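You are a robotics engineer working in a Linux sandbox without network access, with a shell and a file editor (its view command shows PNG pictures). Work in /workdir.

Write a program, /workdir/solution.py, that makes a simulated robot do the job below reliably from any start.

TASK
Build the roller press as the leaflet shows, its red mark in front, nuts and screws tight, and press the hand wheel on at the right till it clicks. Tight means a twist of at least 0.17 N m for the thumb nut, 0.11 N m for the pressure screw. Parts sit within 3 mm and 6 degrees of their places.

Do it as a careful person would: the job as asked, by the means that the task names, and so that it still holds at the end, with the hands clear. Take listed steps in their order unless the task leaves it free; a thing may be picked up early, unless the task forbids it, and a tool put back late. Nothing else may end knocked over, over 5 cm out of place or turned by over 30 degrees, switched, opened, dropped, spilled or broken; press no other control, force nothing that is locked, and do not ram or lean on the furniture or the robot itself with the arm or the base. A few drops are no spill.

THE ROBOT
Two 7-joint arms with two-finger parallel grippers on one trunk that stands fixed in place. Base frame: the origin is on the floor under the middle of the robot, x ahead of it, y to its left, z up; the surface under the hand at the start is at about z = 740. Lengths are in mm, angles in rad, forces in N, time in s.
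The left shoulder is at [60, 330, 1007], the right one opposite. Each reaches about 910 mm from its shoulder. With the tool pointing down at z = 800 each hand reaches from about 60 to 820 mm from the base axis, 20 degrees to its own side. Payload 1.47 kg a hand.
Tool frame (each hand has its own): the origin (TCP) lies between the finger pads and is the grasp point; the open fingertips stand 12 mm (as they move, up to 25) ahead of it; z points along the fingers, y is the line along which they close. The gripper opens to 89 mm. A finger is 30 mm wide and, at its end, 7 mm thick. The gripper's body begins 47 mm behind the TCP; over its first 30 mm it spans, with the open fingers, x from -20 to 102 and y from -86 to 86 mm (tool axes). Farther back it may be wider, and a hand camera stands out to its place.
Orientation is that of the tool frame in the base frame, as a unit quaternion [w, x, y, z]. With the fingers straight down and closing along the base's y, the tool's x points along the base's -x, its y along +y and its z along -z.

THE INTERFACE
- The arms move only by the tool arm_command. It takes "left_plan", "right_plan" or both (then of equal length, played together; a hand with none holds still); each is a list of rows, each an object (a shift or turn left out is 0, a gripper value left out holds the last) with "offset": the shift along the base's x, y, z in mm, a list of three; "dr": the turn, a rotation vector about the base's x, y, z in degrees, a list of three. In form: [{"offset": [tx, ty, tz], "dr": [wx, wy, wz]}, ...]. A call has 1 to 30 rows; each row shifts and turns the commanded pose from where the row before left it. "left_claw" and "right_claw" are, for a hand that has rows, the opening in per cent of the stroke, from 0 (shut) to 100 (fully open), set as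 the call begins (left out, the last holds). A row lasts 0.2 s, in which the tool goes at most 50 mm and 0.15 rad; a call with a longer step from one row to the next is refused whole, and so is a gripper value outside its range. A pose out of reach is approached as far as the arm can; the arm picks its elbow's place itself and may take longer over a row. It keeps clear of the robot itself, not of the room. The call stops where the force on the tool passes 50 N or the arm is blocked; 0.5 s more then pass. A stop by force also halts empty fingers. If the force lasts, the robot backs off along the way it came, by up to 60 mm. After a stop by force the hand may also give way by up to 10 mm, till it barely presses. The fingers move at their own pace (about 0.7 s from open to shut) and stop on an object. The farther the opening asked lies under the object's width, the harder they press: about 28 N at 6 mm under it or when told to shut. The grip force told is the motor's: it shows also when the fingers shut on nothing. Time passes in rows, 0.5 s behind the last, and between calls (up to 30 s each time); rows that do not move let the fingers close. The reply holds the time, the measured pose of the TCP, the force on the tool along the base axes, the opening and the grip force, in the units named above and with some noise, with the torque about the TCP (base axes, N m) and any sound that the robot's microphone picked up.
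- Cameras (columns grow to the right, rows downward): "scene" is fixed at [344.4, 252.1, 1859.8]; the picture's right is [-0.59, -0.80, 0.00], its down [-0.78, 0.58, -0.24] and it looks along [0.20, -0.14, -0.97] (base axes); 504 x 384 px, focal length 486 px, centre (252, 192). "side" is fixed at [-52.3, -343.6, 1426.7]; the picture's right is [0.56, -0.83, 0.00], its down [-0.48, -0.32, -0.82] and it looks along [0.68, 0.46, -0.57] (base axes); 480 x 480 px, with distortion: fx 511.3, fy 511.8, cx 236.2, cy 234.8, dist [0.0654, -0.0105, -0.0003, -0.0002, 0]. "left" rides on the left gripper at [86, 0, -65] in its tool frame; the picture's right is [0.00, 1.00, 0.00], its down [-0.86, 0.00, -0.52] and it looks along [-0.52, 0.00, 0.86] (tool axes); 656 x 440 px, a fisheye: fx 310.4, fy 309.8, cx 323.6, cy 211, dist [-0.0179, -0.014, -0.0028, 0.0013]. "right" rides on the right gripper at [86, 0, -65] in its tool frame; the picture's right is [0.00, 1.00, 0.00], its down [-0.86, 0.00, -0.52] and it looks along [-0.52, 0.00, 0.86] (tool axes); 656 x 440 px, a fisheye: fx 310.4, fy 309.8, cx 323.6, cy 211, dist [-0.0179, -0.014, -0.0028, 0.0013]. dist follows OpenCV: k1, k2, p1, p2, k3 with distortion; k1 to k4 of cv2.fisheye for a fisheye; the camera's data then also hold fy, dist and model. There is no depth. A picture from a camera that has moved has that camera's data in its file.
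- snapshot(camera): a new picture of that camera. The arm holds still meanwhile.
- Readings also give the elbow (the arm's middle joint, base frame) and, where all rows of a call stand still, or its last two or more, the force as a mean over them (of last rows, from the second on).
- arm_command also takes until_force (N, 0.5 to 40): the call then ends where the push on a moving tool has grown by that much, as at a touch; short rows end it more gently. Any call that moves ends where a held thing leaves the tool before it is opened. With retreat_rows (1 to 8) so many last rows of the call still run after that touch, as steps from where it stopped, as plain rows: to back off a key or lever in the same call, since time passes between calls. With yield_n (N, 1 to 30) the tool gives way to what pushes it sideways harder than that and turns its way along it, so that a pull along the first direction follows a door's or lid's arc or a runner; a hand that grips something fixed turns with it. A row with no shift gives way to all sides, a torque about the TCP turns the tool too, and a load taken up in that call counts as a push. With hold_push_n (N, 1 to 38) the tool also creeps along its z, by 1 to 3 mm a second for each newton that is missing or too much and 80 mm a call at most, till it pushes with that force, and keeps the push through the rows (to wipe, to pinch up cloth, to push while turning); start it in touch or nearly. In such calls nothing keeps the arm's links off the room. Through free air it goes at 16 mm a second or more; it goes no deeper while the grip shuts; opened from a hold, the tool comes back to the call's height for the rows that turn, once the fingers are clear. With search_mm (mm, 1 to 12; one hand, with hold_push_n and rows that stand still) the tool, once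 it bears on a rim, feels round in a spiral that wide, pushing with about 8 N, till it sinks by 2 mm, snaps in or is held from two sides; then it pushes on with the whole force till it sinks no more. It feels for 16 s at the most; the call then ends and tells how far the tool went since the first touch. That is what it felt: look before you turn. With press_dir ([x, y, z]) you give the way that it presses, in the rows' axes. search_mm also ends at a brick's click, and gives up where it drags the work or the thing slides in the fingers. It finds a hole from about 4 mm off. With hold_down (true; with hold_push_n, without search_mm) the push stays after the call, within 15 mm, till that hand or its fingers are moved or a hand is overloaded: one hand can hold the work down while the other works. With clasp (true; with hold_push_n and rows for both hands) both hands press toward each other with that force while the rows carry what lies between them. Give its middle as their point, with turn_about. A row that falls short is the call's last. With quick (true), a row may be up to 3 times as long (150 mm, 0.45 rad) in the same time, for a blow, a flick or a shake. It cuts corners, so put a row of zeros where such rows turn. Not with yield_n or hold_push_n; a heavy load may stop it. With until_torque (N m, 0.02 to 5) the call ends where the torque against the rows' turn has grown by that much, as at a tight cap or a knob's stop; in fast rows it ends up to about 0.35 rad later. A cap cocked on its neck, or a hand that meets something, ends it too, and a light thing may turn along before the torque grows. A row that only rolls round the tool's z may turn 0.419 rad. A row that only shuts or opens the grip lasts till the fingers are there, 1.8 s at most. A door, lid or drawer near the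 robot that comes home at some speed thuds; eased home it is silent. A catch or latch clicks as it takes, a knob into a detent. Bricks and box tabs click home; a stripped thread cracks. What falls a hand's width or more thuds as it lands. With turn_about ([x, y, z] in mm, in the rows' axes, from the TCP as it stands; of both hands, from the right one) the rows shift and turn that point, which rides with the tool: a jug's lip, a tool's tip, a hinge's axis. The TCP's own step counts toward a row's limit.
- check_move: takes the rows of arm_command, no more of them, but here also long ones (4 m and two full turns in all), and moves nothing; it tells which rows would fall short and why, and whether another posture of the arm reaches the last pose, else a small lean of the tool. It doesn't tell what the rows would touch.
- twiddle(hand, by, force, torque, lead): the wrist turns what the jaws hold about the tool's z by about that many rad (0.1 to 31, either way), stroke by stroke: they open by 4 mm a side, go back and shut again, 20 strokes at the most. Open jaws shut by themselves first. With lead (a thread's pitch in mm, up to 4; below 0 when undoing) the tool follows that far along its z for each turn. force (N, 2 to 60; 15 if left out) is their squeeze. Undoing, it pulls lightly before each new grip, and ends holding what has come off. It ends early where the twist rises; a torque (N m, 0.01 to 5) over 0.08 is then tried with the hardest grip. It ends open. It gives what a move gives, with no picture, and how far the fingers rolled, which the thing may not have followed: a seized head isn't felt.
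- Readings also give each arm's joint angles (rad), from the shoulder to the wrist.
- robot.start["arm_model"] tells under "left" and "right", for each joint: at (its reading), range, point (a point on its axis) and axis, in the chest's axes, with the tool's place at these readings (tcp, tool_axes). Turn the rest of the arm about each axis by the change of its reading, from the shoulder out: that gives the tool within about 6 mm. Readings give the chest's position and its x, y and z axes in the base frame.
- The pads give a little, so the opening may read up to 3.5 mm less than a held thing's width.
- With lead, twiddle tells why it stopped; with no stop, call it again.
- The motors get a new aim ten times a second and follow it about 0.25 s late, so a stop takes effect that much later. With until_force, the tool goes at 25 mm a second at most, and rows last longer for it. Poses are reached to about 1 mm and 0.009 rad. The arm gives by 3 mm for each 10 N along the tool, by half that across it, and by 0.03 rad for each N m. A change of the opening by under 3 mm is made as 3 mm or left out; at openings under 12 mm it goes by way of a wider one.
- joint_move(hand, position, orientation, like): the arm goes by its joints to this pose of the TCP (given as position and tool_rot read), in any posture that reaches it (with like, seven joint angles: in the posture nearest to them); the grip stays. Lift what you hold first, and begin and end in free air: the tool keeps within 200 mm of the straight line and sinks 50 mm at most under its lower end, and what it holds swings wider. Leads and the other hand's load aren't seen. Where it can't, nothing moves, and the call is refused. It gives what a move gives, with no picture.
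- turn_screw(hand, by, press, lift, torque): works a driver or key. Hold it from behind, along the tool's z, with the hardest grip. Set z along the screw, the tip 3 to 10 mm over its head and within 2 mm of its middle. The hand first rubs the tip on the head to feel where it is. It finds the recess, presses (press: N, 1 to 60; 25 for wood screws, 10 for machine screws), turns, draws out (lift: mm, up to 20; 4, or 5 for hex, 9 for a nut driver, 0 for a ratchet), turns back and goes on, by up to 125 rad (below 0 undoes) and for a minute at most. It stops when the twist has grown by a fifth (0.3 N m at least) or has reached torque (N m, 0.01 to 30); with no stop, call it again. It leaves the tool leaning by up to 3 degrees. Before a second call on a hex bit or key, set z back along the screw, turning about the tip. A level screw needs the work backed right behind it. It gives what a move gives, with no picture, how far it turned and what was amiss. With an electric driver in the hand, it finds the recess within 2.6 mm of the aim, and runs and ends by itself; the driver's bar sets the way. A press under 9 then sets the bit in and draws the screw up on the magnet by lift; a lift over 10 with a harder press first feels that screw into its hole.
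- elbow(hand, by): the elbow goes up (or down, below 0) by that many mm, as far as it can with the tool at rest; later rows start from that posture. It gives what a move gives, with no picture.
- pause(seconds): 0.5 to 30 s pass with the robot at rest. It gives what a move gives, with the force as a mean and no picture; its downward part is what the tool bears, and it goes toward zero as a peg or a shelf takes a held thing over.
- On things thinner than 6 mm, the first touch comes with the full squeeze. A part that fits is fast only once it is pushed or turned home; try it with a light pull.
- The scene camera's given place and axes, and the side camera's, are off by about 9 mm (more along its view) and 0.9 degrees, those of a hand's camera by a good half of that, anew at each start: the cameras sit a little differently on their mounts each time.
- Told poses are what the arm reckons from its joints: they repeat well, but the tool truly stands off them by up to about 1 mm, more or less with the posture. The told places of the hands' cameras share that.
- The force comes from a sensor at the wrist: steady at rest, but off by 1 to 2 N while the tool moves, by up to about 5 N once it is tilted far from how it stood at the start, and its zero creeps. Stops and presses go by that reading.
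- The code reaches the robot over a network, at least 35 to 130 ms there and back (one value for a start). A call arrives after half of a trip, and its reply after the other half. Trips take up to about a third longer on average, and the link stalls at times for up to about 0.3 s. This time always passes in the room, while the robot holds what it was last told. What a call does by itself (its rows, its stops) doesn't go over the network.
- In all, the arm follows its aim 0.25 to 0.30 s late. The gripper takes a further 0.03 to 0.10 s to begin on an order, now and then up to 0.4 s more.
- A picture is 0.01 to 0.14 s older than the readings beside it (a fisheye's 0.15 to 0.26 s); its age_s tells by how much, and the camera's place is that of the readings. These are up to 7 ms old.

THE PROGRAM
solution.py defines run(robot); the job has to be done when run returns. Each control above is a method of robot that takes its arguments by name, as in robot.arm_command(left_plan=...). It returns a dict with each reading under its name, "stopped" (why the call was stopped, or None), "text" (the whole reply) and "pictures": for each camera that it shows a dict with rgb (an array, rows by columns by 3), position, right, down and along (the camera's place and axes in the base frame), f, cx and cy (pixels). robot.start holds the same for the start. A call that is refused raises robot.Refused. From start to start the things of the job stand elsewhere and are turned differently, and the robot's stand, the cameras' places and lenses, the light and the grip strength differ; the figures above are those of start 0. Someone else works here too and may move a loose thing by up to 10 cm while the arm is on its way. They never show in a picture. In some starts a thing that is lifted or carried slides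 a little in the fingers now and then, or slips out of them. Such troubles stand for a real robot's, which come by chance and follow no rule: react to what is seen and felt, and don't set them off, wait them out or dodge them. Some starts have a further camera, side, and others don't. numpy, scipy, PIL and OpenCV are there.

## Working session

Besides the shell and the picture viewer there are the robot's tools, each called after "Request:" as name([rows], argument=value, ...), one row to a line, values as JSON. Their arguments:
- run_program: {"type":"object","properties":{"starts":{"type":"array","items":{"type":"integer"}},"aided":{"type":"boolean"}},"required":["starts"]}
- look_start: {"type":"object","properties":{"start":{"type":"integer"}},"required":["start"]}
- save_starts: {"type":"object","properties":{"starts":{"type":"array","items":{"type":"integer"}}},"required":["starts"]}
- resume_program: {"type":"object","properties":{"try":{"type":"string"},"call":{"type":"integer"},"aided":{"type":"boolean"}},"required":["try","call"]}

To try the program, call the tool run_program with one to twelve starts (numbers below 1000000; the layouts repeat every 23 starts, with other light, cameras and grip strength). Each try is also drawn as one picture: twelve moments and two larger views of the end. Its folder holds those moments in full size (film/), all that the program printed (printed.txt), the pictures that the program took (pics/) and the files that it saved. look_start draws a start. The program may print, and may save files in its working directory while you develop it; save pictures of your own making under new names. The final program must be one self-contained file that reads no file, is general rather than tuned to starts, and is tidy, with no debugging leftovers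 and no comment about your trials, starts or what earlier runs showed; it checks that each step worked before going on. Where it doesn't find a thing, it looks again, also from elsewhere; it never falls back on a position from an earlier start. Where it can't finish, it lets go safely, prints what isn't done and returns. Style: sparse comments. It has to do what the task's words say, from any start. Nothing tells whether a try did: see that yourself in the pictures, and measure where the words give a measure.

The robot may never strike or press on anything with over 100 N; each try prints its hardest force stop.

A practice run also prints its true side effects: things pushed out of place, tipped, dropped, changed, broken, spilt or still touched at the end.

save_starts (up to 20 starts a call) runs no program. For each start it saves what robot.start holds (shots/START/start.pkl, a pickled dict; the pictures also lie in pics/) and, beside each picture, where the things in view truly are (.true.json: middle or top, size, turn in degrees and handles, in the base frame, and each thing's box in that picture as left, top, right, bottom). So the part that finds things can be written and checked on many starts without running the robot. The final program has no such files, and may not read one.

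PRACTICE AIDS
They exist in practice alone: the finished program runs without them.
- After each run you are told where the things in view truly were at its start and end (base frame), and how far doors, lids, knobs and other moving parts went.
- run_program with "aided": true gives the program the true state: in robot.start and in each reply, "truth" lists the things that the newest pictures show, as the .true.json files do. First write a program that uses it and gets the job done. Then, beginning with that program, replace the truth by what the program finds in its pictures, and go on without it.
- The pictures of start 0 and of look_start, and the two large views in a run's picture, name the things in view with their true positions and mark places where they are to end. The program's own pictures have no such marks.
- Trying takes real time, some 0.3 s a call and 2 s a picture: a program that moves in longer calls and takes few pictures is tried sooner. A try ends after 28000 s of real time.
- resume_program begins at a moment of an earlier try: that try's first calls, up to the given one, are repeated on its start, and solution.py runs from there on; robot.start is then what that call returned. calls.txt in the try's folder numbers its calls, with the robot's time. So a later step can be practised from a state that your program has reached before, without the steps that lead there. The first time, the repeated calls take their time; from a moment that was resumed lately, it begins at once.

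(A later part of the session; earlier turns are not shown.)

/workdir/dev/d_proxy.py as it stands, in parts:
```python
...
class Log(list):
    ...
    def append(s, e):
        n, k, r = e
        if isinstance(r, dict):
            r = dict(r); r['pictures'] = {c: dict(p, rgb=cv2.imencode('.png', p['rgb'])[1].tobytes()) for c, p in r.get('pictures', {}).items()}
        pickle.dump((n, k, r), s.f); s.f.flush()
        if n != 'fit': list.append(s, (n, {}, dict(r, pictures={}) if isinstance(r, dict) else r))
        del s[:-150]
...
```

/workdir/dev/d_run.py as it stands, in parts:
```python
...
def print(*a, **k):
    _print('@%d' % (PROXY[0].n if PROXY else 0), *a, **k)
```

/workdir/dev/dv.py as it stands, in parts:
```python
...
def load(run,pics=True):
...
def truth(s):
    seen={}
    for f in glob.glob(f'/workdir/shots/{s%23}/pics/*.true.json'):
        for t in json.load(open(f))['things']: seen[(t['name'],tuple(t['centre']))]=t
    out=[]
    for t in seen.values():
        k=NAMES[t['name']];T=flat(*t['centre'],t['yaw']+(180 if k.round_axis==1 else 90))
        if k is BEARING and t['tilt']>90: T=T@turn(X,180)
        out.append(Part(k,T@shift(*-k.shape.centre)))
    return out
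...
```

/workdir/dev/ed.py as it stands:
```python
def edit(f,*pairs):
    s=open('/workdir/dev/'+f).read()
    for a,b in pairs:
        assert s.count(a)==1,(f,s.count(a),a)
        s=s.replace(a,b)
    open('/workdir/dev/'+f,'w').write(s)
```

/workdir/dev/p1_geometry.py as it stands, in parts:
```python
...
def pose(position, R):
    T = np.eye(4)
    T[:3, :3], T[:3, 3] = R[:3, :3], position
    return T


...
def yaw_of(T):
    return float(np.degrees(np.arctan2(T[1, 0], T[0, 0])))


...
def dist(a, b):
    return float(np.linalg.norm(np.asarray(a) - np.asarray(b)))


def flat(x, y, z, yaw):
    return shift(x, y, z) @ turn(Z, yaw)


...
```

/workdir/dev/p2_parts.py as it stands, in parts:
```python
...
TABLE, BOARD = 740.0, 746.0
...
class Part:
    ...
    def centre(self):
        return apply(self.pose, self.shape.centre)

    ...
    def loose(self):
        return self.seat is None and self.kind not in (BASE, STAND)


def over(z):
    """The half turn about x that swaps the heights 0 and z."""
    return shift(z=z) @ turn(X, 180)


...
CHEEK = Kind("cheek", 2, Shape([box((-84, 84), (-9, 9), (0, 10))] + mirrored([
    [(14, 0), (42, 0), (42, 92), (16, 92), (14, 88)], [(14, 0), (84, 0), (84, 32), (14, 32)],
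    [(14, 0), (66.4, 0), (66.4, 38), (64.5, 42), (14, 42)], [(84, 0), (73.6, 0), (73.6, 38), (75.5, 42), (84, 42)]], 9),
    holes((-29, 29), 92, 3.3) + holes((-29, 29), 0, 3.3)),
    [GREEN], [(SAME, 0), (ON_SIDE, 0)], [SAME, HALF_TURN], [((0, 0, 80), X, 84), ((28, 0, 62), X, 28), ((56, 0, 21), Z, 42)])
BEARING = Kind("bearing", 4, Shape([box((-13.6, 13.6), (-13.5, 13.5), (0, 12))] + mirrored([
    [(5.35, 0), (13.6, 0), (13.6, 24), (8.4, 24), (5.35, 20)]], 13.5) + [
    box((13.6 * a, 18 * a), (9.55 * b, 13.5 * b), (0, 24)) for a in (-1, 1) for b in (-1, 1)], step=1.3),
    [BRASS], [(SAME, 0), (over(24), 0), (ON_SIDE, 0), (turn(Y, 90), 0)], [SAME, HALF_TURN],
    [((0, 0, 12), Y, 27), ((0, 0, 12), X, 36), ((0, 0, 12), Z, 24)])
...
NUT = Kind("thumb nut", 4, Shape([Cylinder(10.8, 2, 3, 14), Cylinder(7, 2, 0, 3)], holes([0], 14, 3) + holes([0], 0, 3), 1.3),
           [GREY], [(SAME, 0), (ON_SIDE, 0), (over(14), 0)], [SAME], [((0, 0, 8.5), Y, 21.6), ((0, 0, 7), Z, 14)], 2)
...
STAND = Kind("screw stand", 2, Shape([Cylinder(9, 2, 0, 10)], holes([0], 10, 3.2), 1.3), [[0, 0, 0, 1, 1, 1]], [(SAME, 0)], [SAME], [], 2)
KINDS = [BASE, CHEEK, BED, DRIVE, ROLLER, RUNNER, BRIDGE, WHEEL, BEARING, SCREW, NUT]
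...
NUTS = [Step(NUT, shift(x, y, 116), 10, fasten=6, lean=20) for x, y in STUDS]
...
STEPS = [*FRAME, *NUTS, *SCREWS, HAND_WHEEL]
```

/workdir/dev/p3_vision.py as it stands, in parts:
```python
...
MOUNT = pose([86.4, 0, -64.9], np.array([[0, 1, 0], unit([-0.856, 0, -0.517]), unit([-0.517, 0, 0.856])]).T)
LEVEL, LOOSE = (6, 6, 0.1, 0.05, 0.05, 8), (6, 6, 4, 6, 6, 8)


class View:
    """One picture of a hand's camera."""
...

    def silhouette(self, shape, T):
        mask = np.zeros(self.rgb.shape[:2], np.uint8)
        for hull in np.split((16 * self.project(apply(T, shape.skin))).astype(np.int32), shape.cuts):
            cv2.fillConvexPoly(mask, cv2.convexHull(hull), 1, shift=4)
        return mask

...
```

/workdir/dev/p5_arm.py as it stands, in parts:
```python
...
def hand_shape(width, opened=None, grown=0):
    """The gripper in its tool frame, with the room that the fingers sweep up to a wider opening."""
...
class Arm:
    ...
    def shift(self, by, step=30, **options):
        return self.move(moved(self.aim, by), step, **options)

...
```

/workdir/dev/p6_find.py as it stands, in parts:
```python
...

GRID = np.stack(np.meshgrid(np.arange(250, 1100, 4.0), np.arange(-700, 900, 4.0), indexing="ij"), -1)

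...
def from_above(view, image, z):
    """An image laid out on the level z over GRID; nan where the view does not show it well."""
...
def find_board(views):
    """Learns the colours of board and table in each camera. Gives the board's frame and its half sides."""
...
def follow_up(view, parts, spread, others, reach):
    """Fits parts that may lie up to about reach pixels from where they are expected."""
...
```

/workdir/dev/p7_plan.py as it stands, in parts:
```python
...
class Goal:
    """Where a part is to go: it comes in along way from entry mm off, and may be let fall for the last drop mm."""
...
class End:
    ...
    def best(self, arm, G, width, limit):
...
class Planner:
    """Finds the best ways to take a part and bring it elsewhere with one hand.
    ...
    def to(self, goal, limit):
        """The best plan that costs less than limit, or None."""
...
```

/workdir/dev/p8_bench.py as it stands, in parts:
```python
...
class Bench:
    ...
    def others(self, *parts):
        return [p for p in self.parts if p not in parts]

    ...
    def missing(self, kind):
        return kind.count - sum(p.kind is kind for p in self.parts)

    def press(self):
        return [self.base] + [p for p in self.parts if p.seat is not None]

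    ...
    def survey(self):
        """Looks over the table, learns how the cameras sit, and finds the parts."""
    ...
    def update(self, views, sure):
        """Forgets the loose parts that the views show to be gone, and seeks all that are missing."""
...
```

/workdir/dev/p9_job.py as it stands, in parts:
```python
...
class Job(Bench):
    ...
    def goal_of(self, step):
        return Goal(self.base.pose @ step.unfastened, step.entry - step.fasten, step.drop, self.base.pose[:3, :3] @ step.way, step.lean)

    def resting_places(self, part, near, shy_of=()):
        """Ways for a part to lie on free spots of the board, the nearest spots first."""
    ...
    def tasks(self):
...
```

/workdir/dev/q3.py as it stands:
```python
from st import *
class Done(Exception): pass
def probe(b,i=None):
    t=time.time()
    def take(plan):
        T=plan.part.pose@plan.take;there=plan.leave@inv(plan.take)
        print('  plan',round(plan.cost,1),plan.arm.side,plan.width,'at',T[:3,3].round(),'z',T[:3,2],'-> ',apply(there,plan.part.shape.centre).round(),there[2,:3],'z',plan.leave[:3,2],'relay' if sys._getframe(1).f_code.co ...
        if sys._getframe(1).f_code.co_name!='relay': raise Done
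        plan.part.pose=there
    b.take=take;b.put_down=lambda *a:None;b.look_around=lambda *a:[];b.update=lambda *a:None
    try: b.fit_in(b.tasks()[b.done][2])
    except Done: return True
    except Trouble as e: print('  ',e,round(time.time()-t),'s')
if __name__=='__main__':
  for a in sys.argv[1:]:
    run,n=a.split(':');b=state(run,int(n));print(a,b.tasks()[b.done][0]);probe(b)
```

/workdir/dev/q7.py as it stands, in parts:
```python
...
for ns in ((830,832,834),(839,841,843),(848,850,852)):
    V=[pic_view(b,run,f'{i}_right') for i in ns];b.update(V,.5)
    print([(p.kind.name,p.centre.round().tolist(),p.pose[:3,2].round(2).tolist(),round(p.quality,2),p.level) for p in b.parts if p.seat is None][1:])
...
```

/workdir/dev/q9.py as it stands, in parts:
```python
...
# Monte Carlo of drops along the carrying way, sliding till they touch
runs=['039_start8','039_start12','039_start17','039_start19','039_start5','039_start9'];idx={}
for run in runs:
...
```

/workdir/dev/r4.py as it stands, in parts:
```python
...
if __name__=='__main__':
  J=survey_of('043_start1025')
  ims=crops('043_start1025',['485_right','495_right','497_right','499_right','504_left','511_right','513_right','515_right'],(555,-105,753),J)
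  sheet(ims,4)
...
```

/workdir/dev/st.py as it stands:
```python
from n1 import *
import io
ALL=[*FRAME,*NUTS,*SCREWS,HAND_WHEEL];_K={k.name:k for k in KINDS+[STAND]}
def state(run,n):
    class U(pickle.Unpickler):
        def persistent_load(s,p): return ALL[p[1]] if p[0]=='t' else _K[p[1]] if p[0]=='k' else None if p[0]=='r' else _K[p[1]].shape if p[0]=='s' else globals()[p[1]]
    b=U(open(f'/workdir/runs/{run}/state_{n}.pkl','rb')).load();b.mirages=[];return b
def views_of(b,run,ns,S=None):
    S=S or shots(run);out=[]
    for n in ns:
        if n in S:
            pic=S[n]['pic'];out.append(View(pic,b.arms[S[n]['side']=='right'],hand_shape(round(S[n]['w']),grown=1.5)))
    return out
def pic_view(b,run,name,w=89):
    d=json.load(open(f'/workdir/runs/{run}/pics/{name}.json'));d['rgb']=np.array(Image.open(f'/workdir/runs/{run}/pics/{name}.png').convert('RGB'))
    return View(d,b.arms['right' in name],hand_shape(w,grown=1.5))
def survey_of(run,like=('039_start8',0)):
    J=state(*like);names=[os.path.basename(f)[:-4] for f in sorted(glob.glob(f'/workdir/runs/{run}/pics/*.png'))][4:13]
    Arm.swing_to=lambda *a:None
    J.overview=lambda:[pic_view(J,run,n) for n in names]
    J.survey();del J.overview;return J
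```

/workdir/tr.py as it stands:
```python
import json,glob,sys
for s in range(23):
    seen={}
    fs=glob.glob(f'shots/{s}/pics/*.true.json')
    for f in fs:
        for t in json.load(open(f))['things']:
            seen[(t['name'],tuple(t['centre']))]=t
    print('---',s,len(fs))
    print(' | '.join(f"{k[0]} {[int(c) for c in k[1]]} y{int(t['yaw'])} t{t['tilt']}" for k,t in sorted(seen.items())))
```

View /workdir/a.png

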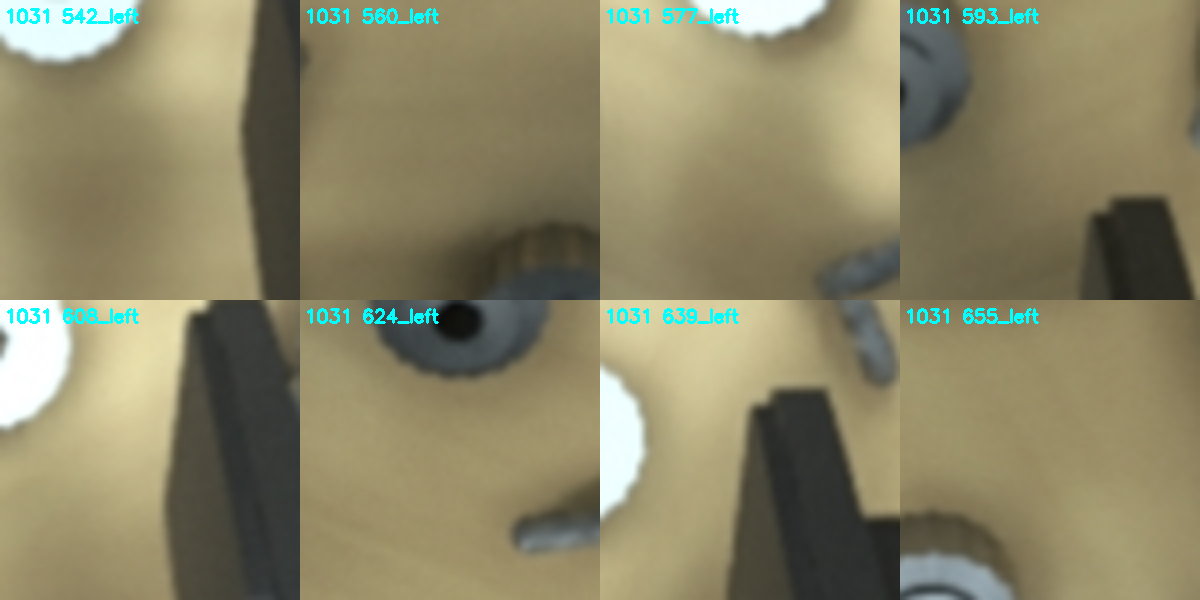

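```bash
cd /workdir/dev && cat q9.py && cat > mk.py <<'E'
from q3 import *
import copy
_like=('039_start8',0)
def dump(J,f):
    class P(pickle.Pickler):
        def persistent_id(s,o):
            if isinstance(o,Step): return ('t',ALL.index(o))
            if isinstance(o,Kind): return ('k',o.name)
            for k in KINDS+[STAND]:
                if o is k.shape: return ('s',k.name)
    P(open(f,'wb')).dump(J)
def surveyed(run,fresh=False):
    f=f'/workdir/runs/{run}/state_0.pkl'
    if fresh or not os.path.exists(f):
        J=survey_of(run);dump(J,f)
    return state(run,0)
def mock(run,upto,press=None):
    "state with the steps before `upto` (index in STEPS) done"
    J=surveyed(run);J.placed,J.vacated,J.shunned={},[],[]
    if press is not None: J.base.pose=flat(press[0],press[1],BOARD,press[2])
    for st in STEPS[:upto]:
        if not J.loose(st.kind): J.parts.append(Part(st.kind,J.base.pose))
        p=min(J.loose(st.kind),key=lambda p:dist(p.centre,J.base.centre))
        if p.kind in(CHEEK,BEARING,NUT): J.vacated.append(p.centre[:2])
        p.seat=st.seat;p.pose=J.base.pose@st.seat;J.placed[st]=p
    J.done=[i for i,t in enumerate(J.tasks()) if t[0].startswith('fit') and t[2] is STEPS[upto]][0]
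    return J
E
cat > r6.py <<'E'
from mk import *
J=mock('043_start1025',STEPS.index(NUTS[3]))
n=J.loose(NUT)[0];J.vacated.append(n.centre[:2]);n.pose=shift(555,-105,BOARD)@over(14)
print(np.round(J.vacated),J.base.pose[:3,3])
goal=J.goal_of(NUTS[3])
print([(t.centre.round(),t.pose[:3,2].round(1)) for t in J.resting_places(n,(n.centre+goal.pose[:3,3])[:2]/2)][::4])
for anyhow in(0,1):
  P=Planner(n,J.arms,J.parts+J.fixed,[],anyhow)
  for t in list(J.resting_places(n,(n.centre+goal.pose[:3,3])[:2]/2))[:14]:
    pl=P.to(Goal(t.pose,drop=14),40);print(anyhow,t.centre.round(),t.pose[:3,2].round(1),pl and (round(pl.cost,1),pl.arm.side,(n.pose@pl.take)[:3,2],pl.leave[:3,2],pl.drop))
probe(J)
E
OMP_NUM_THREADS=1 python r6.py
```

```text
from q3 import *
import contextlib as cl
# Monte Carlo of drops along the carrying way, sliding till they touch
runs=['039_start8','039_start12','039_start17','039_start19','039_start5','039_start9'];idx={}
for run in runs:
    for f in glob.glob(f'../runs/{run}/state_*.pkl'):
        n=int(f.split('_')[-1][:-4]);b=state(run,n);T=b.tasks()
        if hasattr(b,'done') and b.done<len(T) and T[b.done][0].startswith('fit a') and b.loose(T[b.done][2].kind) and (run,b.done) not in idx or hasattr(b,'done') and idx.get((run,b.done),0)>n: idx[run,b.done]=n
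keys=sorted(idx)
def case(seed):
    rng=np.random.default_rng(seed);run,i=keys[rng.integers(len(keys))];b=state(run,idx[run,i]);kind=b.tasks()[i][2].kind
    P=b.loose(kind);p=P[rng.integers(len(P))];home=p.centre[:2]
    if kind in (CHEEK,BEARING,NUT): b.vacated.append(home)
    obst=b.others(p)+[f for f in b.fixed[3:]]
    def free(T): 
        q=Part(kind,T);return clearance(kind.shape,moved(T,Z),obst)>0.3 and not any(overlap(q,o) for o in b.others(p))
    for _ in range(999):
        ri=rng.integers(kind in IN_A_STAND,len(kind.rests));spot=home+rng.uniform(0,.7)*(b.base.centre[:2]-home)+rng.normal(0,22,2)
        yaw=rng.uniform(0,360)
        if kind.shape.radius>40 and rng.random()<.7: yaw=yaw_of(p.pose)+rng.normal(0,12) if ri==0 or kind is CHEEK else yaw
        T=lying(kind,kind.rests[ri],spot,yaw)
        if free(T): break
    else: return
    rolls=kind.round_axis is not None and abs(T[2,kind.round_axis])<.5
    d=unit(np.cross(T[:3,kind.round_axis],Z))*rng.choice([-1,1]) if rolls else apply(turn(Z,rng.uniform(0,360)),X)
    for _ in range(int(rng.uniform(0,160 if rolls else 30))):
        if not free(moved(T,d)) or not np.all(abs(apply(inv(b.board),apply(T,kind.shape.centre))[:2])<b.half-15): break
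        T=moved(T,d)
    p.pose=T
    loose=b.loose;b.loose=lambda k:[q for q in loose(k) if k is not kind or q is p]
    return run,i,b,p,ri
if __name__=='__main__':
  for seed in range(int(sys.argv[1]),int(sys.argv[2])):
    c=case(seed)
    if not c: continue
    run,i,b,p,ri=c;loc=p.centre.round();near=min(b.others(p),key=lambda o:clearance(p.shape,p.pose,[o]));g=clearance(p.shape,p.pose,[near]);f=io.StringIO()
    with cl.redirect_stdout(f): r=probe(b)
    L=f.getvalue().strip().split('\n')
    print(seed,'OK  ' if r else 'FAIL',run[4:],i,p.kind.name,'rest',ri,loc,'%.0f from'%g,near.kind.name,[l.split()[1]+'/'+l.split()[3] for l in L if 'plan' in l],L[-1][-6:],flush=True)
[[ 760.  164.]
 [ 760.  226.]
 [ 603.  179.]
 [ 591.  253.]
 [ 593.  306.]
 [ 593.  374.]
 [ 589.  -96.]
 [ 589. -149.]
 [ 589. -202.]
 [ 589. -255.]] [607.94  15.07 745.88]
[(array([589., -96., 753.]), array([0., 0., 1.])), (array([589., -96., 757.]), array([0.7, 0.7, 0. ])), (array([589., -96., 757.]), array([-0.7, -0.7,  0. ])), (array([ 589., -149.,  757.]), array([ 0.7, -0.7,  0. ])), (array([ 589., -149.,  757.]), array([-0.7,  0.7,  0. ])), (array([ 589., -202.,  753.]), array([0., 0., 1.])), (array([ 589., -202.,  757.]), array([0.7, 0.7, 0. ])), (array([ 589., -202.,  757.]), array([-0.7, -0.7,  0. ])), (array([ 589., -255.,  757.]), array([ 0.7, -0.7,  0. ])), (array([ 589., -255.,  757.]), array([-0.7,  0.7,  0. ]))]
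0 [589. -96. 753.] [0. 0. 1.] None
0 [589. -96. 757.] [ 0. -1.  0.] None
0 [589. -96. 757.] [ 0.7 -0.7  0. ] None
0 [589. -96. 757.] [ 1. -0.  0.] None
0 [589. -96. 757.] [0.7 0.7 0. ] (np.float64(9.0), 'left', array([ 0.61,  0.35, -0.71]), array([ 0.5 ,  0.5 , -0.71]), np.int64(10))
0 [589. -96. 757.] [0. 1. 0.] None
0 [589. -96. 757.] [-0.7  0.7  0. ] None
0 [589. -96. 757.] [-1.  0.  0.] None
0 [589. -96. 757.] [-0.7 -0.7  0. ] None
0 [589. -96. 753.] [ 0. -0. -1.] (np.float64(8.0), 'right', array([-0.  ,  0.71, -0.71]), array([ 0.35,  0.61, -0.71]), np.int64(0))
0 [ 589. -149.  753.] [0. 0. 1.] None
0 [ 589. -149.  757.] [ 0. -1.  0.] None
0 [ 589. -149.  757.] [ 0.7 -0.7  0. ] None
0 [ 589. -149.  757.] [ 1. -0.  0.] (np.float64(9.0), 'left', array([ 0.61,  0.35, -0.71]), array([ 0.71, -0.  , -0.71]), np.int64(10))
1 [589. -96. 753.] [0. 0. 1.] None
1 [589. -96. 757.] [ 0. -1.  0.] None
1 [589. -96. 757.] [ 0.7 -0.7  0. ] None
1 [589. -96. 757.] [ 1. -0.  0.] None
1 [589. -96. 757.] [0.7 0.7 0. ] (np.float64(9.0), 'left', array([ 0.61,  0.35, -0.71]), array([ 0.5 ,  0.5 , -0.71]), np.int64(10))
1 [589. -96. 757.] [0. 1. 0.] None
1 [589. -96. 757.] [-0.7  0.7  0. ] None
1 [589. -96. 757.] [-1.  0.  0.] None
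1 [589. -96. 757.] [-0.7 -0.7  0. ] None
1 [589. -96. 753.] [ 0. -0. -1.] (np.float64(8.0), 'right', array([-0.  ,  0.71, -0.71]), array([ 0.35,  0.61, -0.71]), np.int64(0))
1 [ 589. -149.  753.] [0. 0. 1.] None
1 [ 589. -149.  757.] [ 0. -1.  0.] None
1 [ 589. -149.  757.] [ 0.7 -0.7  0. ] None
1 [ 589. -149.  757.] [ 1. -0.  0.] (np.float64(9.0), 'left', array([ 0.61,  0.35, -0.71]), array([ 0.71, -0.  , -0.71]), np.int64(10))
  plan 9.0 left 21.6 at [ 547. -110.  776.] z [ 0.61  0.35 -0.71] ->  [589. -96. 757.] [-0.87  0.5   0.  ] z [ 0.5   0.5  -0.71] relay 24 s
  plan 1.6 right 21.6 at [ 587. -107.  780.] z [-0.18  0.18 -0.97] ->  [ 589. -149.  757.] [-0.97  0.26  0.  ] z [ 0.  0. -1.] relay 130 s
  plan 0.3 right 21.6 at [ 590. -148.  775.] z [ 0. -0. -1.] ->  [ 589. -202.  757.] [-0.97  0.26  0.  ] z [-0. -0. -1.] relay 302 s
  plan 10.1 right 21.6 at [ 589. -211.  780.] z [ 0.    0.5  -0.87] ->  [ 589. -255.  753.] [-0.  0.  1.] z [ 0.87  0.   -0.5 ] relay 368 s
  plan 0.3 right 21.6 at [ 589. -255.  775.] z [ 0.  0. -1.] ->  [577. -47. 875.] [0. 0. 1.] z [-0. -0. -1.] direct 368 s
```

```bash
cd /workdir/dev && cat build.py s1.py s5.py ed.py tr.py && cat > r7.py <<'E'
from mk import *
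run='043_start1025'
J=mock(run,STEPS.index(NUTS[3]))
n=J.loose(NUT)[0];J.vacated.append(n.centre[:2]);J.parts.remove(n)
J.update([pic_view(J,run,f'{i}_right') for i in(495,497,499)],.5)
n=J.loose(NUT)[0];print(n.centre,n.pose[:3,2],n.quality,n.level,J.base.pose[:3,3],yaw_of(J.base.pose))
v=pic_view(J,run,'504_left',36);o=Part(NUT,n.pose@over(14));print(follow_up(v,[o],(4,4,.3,.1,.1,5),J.others(n),24),o.centre);n.pose=o.pose
J.update([pic_view(J,run,f'{i}_right') for i in(511,513,515)],.5)
n=J.loose(NUT)[0];print(n.centre,n.pose[:3,2],n.quality,n.level)
P=Planner(n,J.arms,J.parts+J.fixed,[],False)
for start,width,poses in P.starts:
    ok=[]
    for c,G in poses:
        for a in J.arms:
            r=start.best(a,G,width,30)
            if r[1] is not None: ok.append((round(c+r[0],1),a.side))
    print(poses[0][1][:3,2].round(2),len(poses),round(start.least,1),sorted(ok)[:3])
E
OMP_NUM_THREADS=1 python r7.py
```

```text
import sys,glob,zlib,base64
# build.py script.py [run call]
s=''.join(open(f).read() for f in sorted(glob.glob('/workdir/dev/p[1-9]_*.py')))+open('/workdir/dev/d_proxy.py').read()+open('/workdir/dev/d_run.py').read()+open(sys.argv[1]).read()
st,call='',0
if len(sys.argv)>2:
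    call=int(sys.argv[3]);f=f'/workdir/runs/{sys.argv[2]}/state_{call}.pkl';st=base64.b64encode(zlib.compress(open(f,'rb').read())).decode()
open('/workdir/solution.py','w').write(s+f'\nSTATE={st!r}\nCALL={call}\n');compile(s,'s','exec')
STOP = 99
def script(b, R):
    tasks = b.tasks()
    for i in range(getattr(b, 'done', 0), min(STOP, len(tasks))):
        b.done = i; mark(b, '%d %s' % (i, tasks[i][0])); b.persist(*tasks[i][1:])
    b.done = i + 1; mark(b, 'end'); b.park(); print(b.doubts)
STOP = 24
def mislay(b, part, rests):
    for ri in rests:
        for attempt in range(3):
            P = Planner(part, b.arms, b.parts + b.fixed, (), True); best = None
            for there in b.resting_places(part, part.centre[:2]):
                if angle(nearest_up(there, part.kind.rests[ri]), Z) < 5: best = P.to(Goal(there.pose, drop=14), best.cost if best else 16) or best
            if not best: print('cannot mislay', part.kind.name, ri); return
            c = part.centre; b.take(best); b.put_down(best.arm, best.leave @ inv(best.take)); c = part.centre
            b.update(b.look_around(c), 0.5)
            part = min(b.loose(part.kind), key=lambda p: dist(p.centre, c))
            print('mislaid', part.kind.name, ri, round(best.cost, 1), part.centre.round(), part.pose[2, :3], part.level); break
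_take = Job.take
def take(self, plan):
    print('take', plan.part.kind.name, plan.width, round(plan.cost, 1), plan.part.pose[2, :3].round(1), '->', (plan.leave @ inv(plan.take))[2, :3].round(1))
    return _take(self, plan)
Job.take = take
def script(b, R):
    tasks = b.tasks()
    for i in range(getattr(b, 'done', 0), min(STOP, len(tasks))):
        b.done = i
        try:
            if i == 12: A, B = b.loose(BEARING); mislay(b, A, [2]); mislay(b, B, [3])
            if i == 14: mislay(b, b.loose(BRIDGE)[0], [2])
            if i == 16: A, B = b.loose(NUT)[:2]; mislay(b, A, [1, 2]); mislay(b, B, [1])
        except Trouble as t: print('mislay:', t); b.recover(t)
        mark(b, '%d %s' % (i, tasks[i][0])); b.persist(*tasks[i][1:])
    b.done = i + 1; mark(b, 'end'); b.park(); print(b.doubts)
def edit(f,*pairs):
    s=open('/workdir/dev/'+f).read()
    for a,b in pairs:
        assert s.count(a)==1,(f,s.count(a),a)
        s=s.replace(a,b)
    open('/workdir/dev/'+f,'w').write(s)
from dv import *
import re
L=load(sys.argv[1],len(sys.argv)>4);lo=int(sys.argv[2]) if len(sys.argv)>2 else 0;hi=int(sys.argv[3]) if len(sys.argv)>3 else 9999
pics=len(sys.argv)>4;n=None;ims=[];KN={k.name:k for k in KINDS+[STAND]}
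marks=[(i,k['n']) for i,(nm,k,r) in enumerate(L) if nm=='mark']
n=marks[0][1]-sum(nm not in('mark','fit','start') for nm,k,r in L[:marks[0][0]]) if marks else 0
f=lambda a,d=1:' '.join('%.*f'%(d,x) for x in a);last={};seen=None;pn=0
for nm,k,r in L[1:]:
    if nm not in('mark','fit'): n+=1
    if nm=='snapshot': pic=r['pictures'][k['camera']];side=k['camera'];pn=n
    elif isinstance(r,dict): last=r
    if not lo<=n<=hi: continue
    if nm=='mark': print('==',k['name'],'@',k['n'])
    elif nm=='fit':
        if (k['who'],pn)!=seen: print('     %s %s %.2f/%d'%(k['who'],k['kind'],k['share'],k['count']),f(k['d'],2))
        seen=(k['who'],pn)
        if pics:
            class a: mount=k['mount']
            v=View(pic,a,hand_shape(round(last.get(side+'_width',89)),grown=1.5));v.tool=k['tool']
            im=overlay(v,[Part(KN[a],T) for a,T in k['parts']],float(sys.argv[4]))
            z=float(sys.argv[4]);im=np.ascontiguousarray(im[int(60*z):int(420*z),int(124*z):int(524*z)]);cv2.putText(im,str(pn),(4,22),0,.8,(0,255,255),2)
            ims=[x for x in ims if x[0]!=pn]+[(pn,im)]
    elif nm!='snapshot' and not pics:
        h=k.get('hand') or ('left' if 'left_plan' in k else 'right')
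        o={a.replace(h+'_',''):(round(b,1) if isinstance(b,float) else b) for a,b in k.items() if a not in('left_plan','right_plan','hand','position','orientation','like','press_dir')}
        if isinstance(r,str): print(n,nm,o,r);continue
        if nm=='check_move': continue
        extra=[l for l in r['text'].split('\n') if l and not re.match(r'(time_s|left_|right_|chest|left joints|right joints)',l)]
        print(n,h[0],nm[:5] if nm!='arm_command' else len(k.get(h+'_plan')),' '.join('%s=%s'%(a[:7],b) for a,b in o.items()),'|',f(r[h+'_position']),'w%.1f'%r[h+'_width'],'F',f(r[h+'_contact_force'],0),*(['M',f(r[h+'_moment'],2)] if max(map(abs,r[h+'_moment']))>.05 else []),*[re.sub(r'\(.*? hand\): |; the commanded.*|the force on the tool changed by as much as was asked|stopped in ','',e)[:330] for e in extra])
if pics: sheet([x[1] for x in ims],4 if float(sys.argv[4])<1.3 else 3)
[ 553.39 -106.71  749.63] [-0.04  0.    1.  ] 0.8668131950108179 False [607.84  15.52 746.05] -1.902161815564722
0.7127215222948934 [ 555.85 -104.2   749.69]
[ 553.48 -106.63  749.72] [ 0.03 -0.   -1.  ] 0.8668131950108179 False
[ 0.  0. -1.] 23 inf []
[-0.26  0.   -0.97] 23 inf []
[-0.5   0.   -0.87] 23 inf []
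[-0.71  0.   -0.71] 21 inf []
[-0.87  0.   -0.5 ] 23 inf []
[-0.97  0.   -0.26] 23 inf []
[-1.  0. -0.] 25 inf []
[-0.97  0.    0.26] 23 inf []
[-0.87  0.    0.5 ] 23 3.7 []
[-0.71  0.    0.71] 21 2.1 []
[-0.5   0.    0.87] 23 0.9 []
[-0.26  0.    0.97] 23 0.2 []
[-0.  0.  1.] 23 0.0 []
[0.26 0.   0.97] 23 0.2 []
[0.5  0.   0.87] 23 0.9 []
[0.71 0.   0.71] 21 2.1 []
[0.87 0.   0.5 ] 23 3.7 []
[0.97 0.   0.26] 23 inf []
[1. 0. 0.] 25 inf []
[ 0.97  0.   -0.26] 23 inf []
[ 0.87  0.   -0.5 ] 23 inf []
[ 0.71  0.   -0.71] 21 inf []
[ 0.5   0.   -0.87] 23 inf []
[ 0.26  0.   -0.97] 23 inf []
```

```bash
cd /workdir/dev && cat d_run.py d_proxy.py && grep -n "tint\|\.wood\|\.table" p*.py
```

```text
import io, sys
_KINDS = {k.name: k for k in KINDS + [STAND]}
ALL = [*FRAME, *NUTS, *SCREWS, HAND_WHEEL]
class _P(pickle.Pickler):
    def persistent_id(s, o):
        if isinstance(o, Kind): return ('k', o.name)
        if isinstance(o, Proxy): return ('r', '')
        if isinstance(o, Step): return ('t', ALL.index(o))
        if isinstance(o, Shape):
            for k in _KINDS.values():
                if k.shape is o: return ('s', k.name)
        if isinstance(o, type) and globals().get(o.__name__) is o and o.__module__ == Bench.__module__: return ('c', o.__name__)
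def dump_state(b):
    for a in b.arms: a.kinematics_ = None
    f = io.BytesIO(); _P(f).dump(b); return f.getvalue()
def load_state(data, R):
    class U(pickle.Unpickler):
        def persistent_load(s, p): return ALL[p[1]] if p[0] == 't' else _KINDS[p[1]] if p[0] == 'k' else R if p[0] == 'r' else _KINDS[p[1]].shape if p[0] == 's' else globals()[p[1]]
    return U(io.BytesIO(data)).load()
_fit = fit
FITS = []
def fit(views, parts, spread, others=(), *a, **k):
    before = parts[0].pose; r = _fit(views, parts, spread, others, *a, **k)
    who = sys._getframe(1).f_code.co_name
    if who not in ('hunt', 'settle', 'find_stands', '<lambda>') and PROXY:
        p = parts[0]; axes = k.get('axes', SAME)[:3, :3]
        PROXY[0].log.append(('fit', dict(who=who, kind=p.kind.name, share=r[0], count=r[1], d=np.r_[(p.centre - apply(before, p.shape.centre)) @ axes, np.degrees(rotvec(p.pose, before)) @ axes],
            mount=views[0].arm.mount, tool=views[0].tool, parts=[(q.kind.name, q.pose) for q in {*parts, *others}], at=p.centre), None))
    return r
PROXY = []
def mark(b, name):
    R = PROXY[0]; open('state_%d.pkl' % R.n, 'wb').write(dump_state(b)); R.log.append(('mark', dict(name=name, n=R.n), None))
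def run(robot):
    R = Proxy(robot, CALL); PROXY[:] = [R]; t = time.time()
    try:
        b = load_state(zlib.decompress(base64.b64decode(STATE)), R) if STATE else Job(R)
        if not hasattr(b, 'mirages'): b.mirages = []; b.done += b.done > 9
        script(b, R)
    except Exception:
        print(traceback.format_exc()[-420:])
        try: mark(b, 'error')
        except Exception: pass
    finally:
        R.save(); print('real', round(time.time() - t), 'cpu', round(time.process_time()), 'MB', __import__('resource').getrusage(0).ru_maxrss // 1024)
_print = print
def print(*a, **k):
    _print('@%d' % (PROXY[0].n if PROXY else 0), *a, **k)


import pickle, time, traceback, base64, zlib
np.set_printoptions(precision=2, suppress=True, linewidth=170)
class Log(list):
    def __init__(s): s.f = open('log.pkl', 'wb')
    def append(s, e):
        n, k, r = e
        if isinstance(r, dict):
            r = dict(r); r['pictures'] = {c: dict(p, rgb=cv2.imencode('.png', p['rgb'])[1].tobytes()) for c, p in r.get('pictures', {}).items()}
        pickle.dump((n, k, r), s.f); s.f.flush()
        if n != 'fit': list.append(s, (n, {}, dict(r, pictures={}) if isinstance(r, dict) else r))
        del s[:-150]
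class Proxy:
    def __init__(s, robot, n=0):
        s.r = robot; s.start = robot.start; s.Refused = robot.Refused; s.log = Log(); s.log.append(('start', {}, robot.start)); s.n = n
    def __getattr__(s, name):
        f = getattr(s.r, name)
        def g(**k):
            k = {a: b for a, b in k.items() if b is not None}
            try: r = f(**k)
            except s.Refused as e:
                s.n += 1; s.log.append((name, k, repr(e))); raise
            s.n += 1; s.log.append((name, k, r)); return r
        return g
    def save(s): s.log.f.close()
p2_parts.py:20:    """A sort of part. colours: rows of middles and spreads of View.tint; rests: the ways it can lie, with their heights
p3_vision.py:101:    def tint(self):
p3_vision.py:127:                off = (self.tint - np.float32(middle)) / np.float32(spread)
p3_vision.py:129:            best = np.max([near(self.arm.wood + c[:3], c[3:]) for c in kind.colours], 0)
p3_vision.py:130:            self.colours = {kind: best * (1 - near(self.arm.table, [0.03, 0.05, 0.35]))}
p5_arm.py:56:        self.held = self.hold = self.held_width = self.taken_from = self.wood = self.table = None
p6_find.py:28:        maps = np.array([from_above(v, v.tint, BOARD) for v in views if v.arm is arm])
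p6_find.py:29:        tints = maps[np.isfinite(maps[..., 0])]
p6_find.py:30:        warm = tints[(abs(tints[:, 0] - 0.18) < 0.18) & (abs(tints[:, 1] + 0.42) < 0.25)]
p6_find.py:31:        arm.wood = np.median(warm[warm[:, 2] > np.percentile(warm[:, 2], 30)], 0)
p6_find.py:32:        off = tints - arm.wood
p6_find.py:33:        arm.table = np.median(tints[np.all(abs(off - [-0.23, 0.25, -0.4]) < [0.07, 0.12, 0.4], 1)], 0)
p6_find.py:34:        votes += np.all(abs(maps - arm.wood) < [0.08, 0.16, 0.7], -1).sum(0)
p7_plan.py:17:    maps = np.array([from_above(v, np.where(v.covered(parts)[..., None], np.nan, v.tint - v.arm.table), TABLE) for v in views])
```

```bash
cd /workdir/dev && python - <<'E'
from ed import edit
edit('p3_vision.py',('''    def silhouette(self, shape, T):''','''    def off(self, colour):
        """How far each pixel's tint is from a colour, with burnt-out channels taken to be as bright as suits it."""
        off, at = self.tint - np.float32(colour), np.nonzero(self.smooth.max(2) > BURNT)
        d, burnt = off[at], self.smooth[at] > BURNT
        d += np.outer(burnt[:, 1] * np.maximum(np.where(burnt[:, 2], -d[:, 2], d[:, 1]), 0), [-1, -1, 1])
        d[:, :2] = np.where(burnt[:, ::2], np.maximum(d[:, :2], 0), d[:, :2])
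        off[at] = d
        return off

    def silhouette(self, shape, T):'''),
('off = (self.tint - np.float32(middle)) / np.float32(spread)','off = self.off(middle) / np.float32(spread)'),
('LEVEL, LOOSE = (6, 6, 0.1, 0.05, 0.05, 8), (6, 6, 4, 6, 6, 8)\n','LEVEL, LOOSE = (6, 6, 0.1, 0.05, 0.05, 8), (6, 6, 4, 6, 6, 8)\nBURNT = 247\n'))
edit('p6_find.py',('''        maps = np.array([from_above(v, v.tint, BOARD) for v in views if v.arm is arm])
        tints = maps[np.isfinite(maps[..., 0])]
        warm = tints[(abs(tints[:, 0] - 0.18) < 0.18) & (abs(tints[:, 1] + 0.42) < 0.25)]
        arm.wood = np.median(warm[warm[:, 2] > np.percentile(warm[:, 2], 30)], 0)
        off = tints - arm.wood
        arm.table = np.median(tints[np.all(abs(off - [-0.23, 0.25, -0.4]) < [0.07, 0.12, 0.4], 1)], 0)
        votes +=''','''        own = [v for v in views if v.arm is arm]
        tints = np.array([from_above(v, v.tint, BOARD) for v in own]).reshape(-1, 3)
        warm = tints[(abs(tints[:, 0] - 0.17) < 0.2) & (abs(tints[:, 1] + 0.38) < 0.29)]
        warm = warm[warm[:, 2] > np.percentile(warm[:, 2], 30)]
        red = warm[:, 0] + warm[:, 2]
        arm.wood = np.r_[np.median(warm[red < max(np.log(BURNT), np.percentile(red, 3)), :2], 0), np.median(warm[:, 2])]
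        usual = arm.wood + [-0.22, 0.22, -0.3]
        arm.table = np.median([usual, *tints[np.all(abs(tints - usual) < [0.08, 0.13, 0.45], 1)]], 0)
        maps = np.array([from_above(v, v.off(arm.wood), BOARD) for v in own])
        votes +='''),('np.all(abs(maps - arm.wood) < [0.08, 0.16, 0.7], -1).sum(0)','np.all(abs(maps) < [0.08, 0.16, 0.7], -1).sum(0)'))
edit('p7_plan.py',('np.nan, v.tint - v.arm.table), TABLE)','np.nan, v.off(v.arm.table)), TABLE)'))
E
cat > sb.py <<'E'
# survey benchmark with synthetic gains: sb.py GAIN runs...
from st import *
import warnings;warnings.simplefilter('ignore')
def names_of(run): return [os.path.basename(f)[:-4] for f in sorted(glob.glob(f'/workdir/runs/{run}/pics/*.png'),key=lambda f:int(os.path.basename(f).split('_')[0]))][4:13]
def gained(J,run,n,g,cast=(1,1,1)):
    d=json.load(open(f'/workdir/runs/{run}/pics/{n}.json'));rgb=np.array(Image.open(f'/workdir/runs/{run}/pics/{n}.png').convert('RGB'))
    d['rgb']=np.clip(rgb*g*np.array(cast)+np.random.default_rng(1).normal(0,1.5*(g!=1),rgb.shape),0,255).astype('u1')
    return View(d,J.arms['right' in n],hand_shape(89,grown=1.5))
def surv(run,g,cast=(1,1,1)):
    J=state('039_start8',0);Arm.swing_to=lambda *a:None
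    for a in J.arms: a.mount=MOUNT
    J.overview=lambda:[gained(J,run,n,g,cast) for n in names_of(run)]
    J.survey();del J.overview;return J
def true_things(s):
    seen={}
    for f in glob.glob(f'/workdir/shots/{s%23}/pics/*.true.json'):
        d=json.load(open(f))
        for t in (d if isinstance(d,list) else d['things']): seen[t['name'],tuple(np.round(t['middle']))]=1
    return list(seen)
if __name__=='__main__':
  for g in map(float,sys.argv[1].split(',')):
   for s in map(int,sys.argv[2:]):
    run=os.path.basename(glob.glob(f'/workdir/runs/04[13]_start{s}')[0]);t=time.time()
    try: J=surv(run,g)
    except Exception as e: print(run,g,'EXC',repr(e));continue
    bad=[]
    for nm,m in true_things(s):
        k=NAMES.get(nm)
        if k:
            d=min([dist(p.centre[:2],m[:2]) for p in J.parts if p.kind is k],default=999)
            if d>4: bad.append((nm,round(d)))
    print(s,g,'board',J.board[:2,3].round(),J.half.round(),J.arms[0].wood,'missing',[k.name for k in KINDS for _ in range(J.missing(k))],'off',bad,'weak',[(p.kind.name,round(p.quality,2)) for p in J.parts if p.quality<.5],'boxes',len(J.fixed)-3,round(time.time()-t),'s',flush=True)
E
head -c 400 ../shots/3/pics/000_scene.true.json; echo; export OMP_NUM_THREADS=1; (python sb.py 1 1029 1031 1025 1027 1013 1018 1026 > o1.txt 2>&1 &  python sb.py 1.5 1013 1015 1018 1024 1028 1030 1032 > o2.txt 2>&1; wait); cat o1.txt o2.txt
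```

```text
{"time_s": 0.0, "things": [{"name": "press base", "centre": [605.0, 80.0, 809.0], "size": [170.0, 190.0, 126.0], "yaw": -90.0, "tilt": 0, "foot_top_z": [746.0, 872.0], "box": [218, 196, 289, 265]}, {"name": "bed roller", "centre": [667.0, -125.0, 762.0], "size": [32.0, 32.0, 154.0], "yaw": -180.0, "tilt": 90, "foot_top_z": [746.0, 778.0], "box": [197, 172, 221, 209]}, {"name": "drive roller", "cen
Traceback (most recent call last):
  File "/workdir/dev/sb.py", line 27, in <module>
    for nm,m in true_things(s):
                ~~~~~~~~~~~^^^
  File "/workdir/dev/sb.py", line 18, in true_things
    for t in (d if isinstance(d,list) else d['things']): seen[t['name'],tuple(np.round(t['middle']))]=1
                                                                                       ~^^^^^^^^^^
KeyError: 'middle'
Traceback (most recent call last):
  File "/workdir/dev/sb.py", line 27, in <module>
    for nm,m in true_things(s):
                ~~~~~~~~~~~^^^
  File "/workdir/dev/sb.py", line 18, in true_things
    for t in (d if isinstance(d,list) else d['things']): seen[t['name'],tuple(np.round(t['middle']))]=1
                                                                                       ~^^^^^^^^^^
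KeyError: 'middle'
```

```bash
cd /workdir/dev && sed -i "s/t\['middle'\]/t['centre']/" sb.py; export OMP_NUM_THREADS=1; (python sb.py 1 1029 1031 1025 1027 1013 1018 1026 > o1.txt 2>&1 &  python sb.py 1.5 1013 1015 1018 1024 1028 1030 1032 > o2.txt 2>&1; wait); cat o1.txt o2.txt
```

```text
Still running in the background as job /tmp/bash_jobs.1000/51f548e45326 (pid 18333).
```

```bash
cd /workdir/dev && cat o1.txt o2.txt; top -bn1 | head -12
```

```text
1029 1.0 board [698. 250.] [272. 614.] [-0.01 -0.11  5.41] missing [] off [('thin runner', 50), ('brass bearing', 53)] weak [('sliding bed', np.float32(0.48)), ('runner', 0.42)] boxes 6 96 s
1031 1.0 board [675. 177.] [165. 441.] [ 0.05 -0.26  5.2 ] missing [] off [] weak [] boxes 7 66 s
1025 1.0 board [708.  28.] [168. 441.] [ 0.15 -0.3   5.19] missing [] off [] weak [] boxes 6 59 s
1027 1.0 board [624.  37.] [166. 442.] [ 0.18 -0.34  5.13] missing [] off [] weak [] boxes 6 68 s
1013 1.0 board [609. 186.] [166. 441.] [ 0.17 -0.36  5.08] missing [] off [] weak [] boxes 7 64 s
1018 1.0 board [606. 148.] [164. 456.] [ 0.18 -0.35  5.1 ] missing [] off [] weak [] boxes 7 61 s
1026 1.0 board [609. 201.] [165. 454.] [ 0.14 -0.33  5.15] missing [] off [] weak [] boxes 7 64 s
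1013 1.5 board [692.  14.] [270. 654.] [ 0.18 -0.37  5.45] missing ['drive roller', 'bridge', 'bridge'] off [('bed roller', 388), ('drive roller', 999), ('thin runner', 420), ('red bridge', 999), ('thin runner', 438), ('red bridge', 999), ('thumb nut', 52)] weak [('bed roller', 0.33), ('runner', 0.41), ('runner', 0.39), ('pressure screw', 0.35), ('thumb nut', 0.42), ('pressure screw', np.float32(0.38))] boxes 3 106 s
1015 1.5 board [702. 230.] [276. 634.] [-0.01 -0.16  5.4 ] missing ['bearing'] off [('thin runner', 198), ('brass bearing', 178), ('brass bearing', 69), ('thin runner', 248), ('brass bearing', 80), ('sliding bed', 481), ('thumb nut', 82), ('thumb nut', 68)] weak [('base', np.float32(0.4)), ('cheek', np.float32(0.46)), ('sliding bed', np.float32(0.29)), ('drive roller', np.float32(0.44)), ('runner', np.float32(0.33)), ('runner', np.float32(0.3)), ('bearing', 0.47), ('bearing', 0.34), ('thumb nut', 0.47), ('thumb nut', 0.45), ('thumb nut', 0.46), ('thumb nut', 0.42), ('bed roller', np.float32(0.45))] boxes 6 127 s
top - 04:24:41 up 1 day,  1:02,  0 users,  load average: 1.14, 1.57, 1.20
Tasks: 84 total, 2 running, 82 sleep, 0 d-sleep, 0 stopped, 0 zombie
%Cpu(s): 51.2 us,  2.3 sy,  0.0 ni, 44.2 id,  2.3 wa,  0.0 hi,  0.0 si,  0.0 st 
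MiB Mem :   3984.7 total,   3316.6 free,    549.3 used,    360.3 buff/cache     
MiB Swap:      0.0 total,      0.0 free,      0.0 used.   3435.4 avail Mem 

  PID USER      PR  NI    VIRT    RES    SHR S  %CPU  %MEM     TIME+ COMMAND
18338 agent     20   0  636064 257516  53992 R  98.7   6.3   9:43.27 python3.13
    1 root      10 -10   67320  14556  10132 S   4.9   0.4   5:54.35 process_a+
    2 root      20   0       0      0      0 S   0.0   0.0   0:00.02 kthreadd
    3 root      20   0       0      0      0 S   0.0   0.0   0:00.00 pool_work+
    4 root       0 -20       0      0      0 I   0.0   0.0   0:00.00 kworker/R+
```

```bash
cd /workdir/dev && kill -- -$(cat /tmp/bash_jobs.1000/51f548e45326/pid); python - <<'E'
from ed import edit
edit('p6_find.py',('''        warm = tints[(abs(tints[:, 0] - 0.17) < 0.2) & (abs(tints[:, 1] + 0.38) < 0.29)]
        warm = warm[warm[:, 2] > np.percentile(warm[:, 2], 30)]
        red = warm[:, 0] + warm[:, 2]
        arm.wood = np.r_[np.median(warm[red < max(np.log(BURNT), np.percentile(red, 3)), :2], 0), np.median(warm[:, 2])]
        usual = arm.wood + [-0.22, 0.22, -0.3]
        arm.table = np.median([usual, *tints[np.all(abs(tints - usual) < [0.08, 0.13, 0.45], 1)]], 0)
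''','''        warm = tints[(abs(tints[:, 0] - 0.17) < 0.2) & (abs(tints[:, 1] + 0.42) < 0.25)]
        wood = np.median(warm[warm[:, 2] > np.percentile(warm[:, 2], 30)], 0)
        arm.table = np.median(tints[np.all(abs(tints - wood - [-0.14, 0.2, -0.35]) < [0.17, 0.14, 0.45], 1)], 0)
        unburnt = np.where((wood - arm.table) / WOOD_OVER_TABLE < 0.85, arm.table + WOOD_OVER_TABLE, wood)
        arm.wood = unburnt if wood[0] + wood[2] > np.log(BURNT) - 0.1 else wood
'''),('GRID = np.stack(','WOOD_OVER_TABLE = np.array([0.21, -0.21, 0.28])\nGRID = np.stack('))
E
cat > sb2.py <<'E'
from sb import *
J=state('039_start8',0)
for a in J.arms: a.mount=MOUNT
for s in map(int,sys.argv[1:]):
    run=os.path.basename(glob.glob(f'/workdir/runs/04[13]_start{s}')[0]);out=[]
    for g in (1,.5,1.3,1.6):
        V=[gained(J,run,n,g) for n in names_of(run)]
        try: b,h=find_board(V);out.append('%s %s %s'%(b[:2,3].round().astype(int),h.round().astype(int),np.array([a.wood for a in J.arms])[:,0].round(2)))
        except Exception as e: out.append(repr(e)[:30])
    print(s,*out,sep=' | ',flush=True)
E
export OMP_NUM_THREADS=1; (python sb2.py $(seq 1013 1022) > o1.txt 2>&1 &  python sb2.py $(seq 1023 1032) > o2.txt 2>&1; wait); cat o1.txt o2.txt
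```

```text
1013 | [609 188] [166 441] [0.17 0.19] | [609 188] [167 441] [0.17 0.19] | [624 190] [182 443] [0.16 0.2 ] | [608 188] [166 440] [0.17 0.2 ]
1014 | [606 136] [166 441] [0.17 0.19] | [607 136] [166 441] [0.16 0.18] | [620 136] [182 440] [0.15 0.18] | [607 136] [167 441] [0.21 0.2 ]
1015 | [608  80] [174 448] [0.2  0.16] | [606  80] [172 448] [0.2  0.15] | [643  82] [206 448] [0.2  0.21] | [698  44] [264 484] [0.2  0.21]
1016 | [606 130] [168 442] [0.23 0.22] | [606 130] [168 442] [0.22 0.22] | [606 130] [168 442] [0.2 0.2] | [610 131] [176 448] [0.04 0.22]
1017 | [633  42] [165 438] [0.17 0.24] | [632  40] [166 440] [0.17 0.15] | [637  39] [170 440] [0.2  0.22] | [696  -8] [274 488] [0.2  0.21]
1018 | [606 148] [164 456] [0.18 0.21] | [606 148] [164 456] [0.18 0.21] | [606 148] [164 456] [0.16 0.22] | [606 148] [164 456] [0.18 0.21]
1019 | [608 131] [166 440] [0.19 0.16] | [608 131] [166 440] [0.19 0.16] | [608 131] [166 440] [0.18 0.17] | [608 131] [165 439] [0.19 0.16]
1020 | [604 230] [166 438] [0.2  0.19] | [604 230] [166 438] [0.2  0.19] | [604 230] [166 438] [0.19 0.18] | [602 228] [164 436] [0.2  0.19]
1021 | [629  84] [168 438] [0.16 0.19] | [629  84] [168 438] [0.15 0.18] | [629  86] [168 440] [0.15 0.19] | [705  86] [244 438] [0.15 0.21]
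1022 | [623 141] [171 443] [0.17 0.17] | [623 141] [172 443] [0.17 0.17] | [656 140] [205 443] [0.15 0.19] | [692 138] [242 442] [0.19 0.21]
1023 | [629 132] [170 443] [0.21 0.21] | [629 132] [170 443] [0.21 0.21] | [703 140] [244 451] [0.21 0.22] | [626 133] [170 443] [0.21 0.21]
1024 | [600 136] [170 444] [0.2  0.29] | [600 136] [170 444] [0.2  0.29] | [597 135] [171 444] [0.19 0.3 ] | [600 136] [170 444] [0.2  0.21]
1025 | [706  26] [168 446] [0.15 0.15] | [706  26] [168 446] [0.15 0.15] | [678  18] [196 454] [0.11 0.21] | [620 176] [299 696] [0.22 0.21]
1026 | [606 202] [172 458] [0.15 0.17] | [606 200] [172 456] [0.15 0.16] | [608 202] [170 458] [0.14 0.18] | [697 139] [266 509] [0.21 0.21]
1027 | [621  37] [172 444] [0.18 0.23] | [622  36] [172 445] [0.18 0.22] | [621  38] [172 444] [0.17 0.24] | [635  36] [188 448] [0.18 0.21]
1028 | [606 186] [172 447] [0.2  0.19] | [605 186] [172 448] [0.19 0.14] | [606 186] [172 447] [0.21 0.2 ] | [698  17] [285 666] [0.21 0.21]
1029 | [618  78] [168 438] [0.19 0.11] | [618  80] [172 440] [0.07 0.11] | [680  76] [273 456] [0.21 0.11] | [588  79] [190 435] [0.23 0.19]
1030 | [606 146] [164 454] [0.16 0.2 ] | [606 144] [164 456] [0.16 0.2 ] | [606 146] [164 454] [0.15 0.2 ] | [606 144] [164 452] [0.21 0.2 ]
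1031 | [676 177] [166 440] [0.05 0.15] | [677 177] [167 440] [0.05 0.15] | [678 178] [167 440] [0.05 0.16] | [675 178] [164 439] [0.07 0.21]
1032 | [658 142] [168 442] [0.2  0.23] | [655 143] [174 442] [0.19 0.22] | [659 142] [168 442] [0.2  0.23] | [668 140] [178 440] [0.21 0.24]
```

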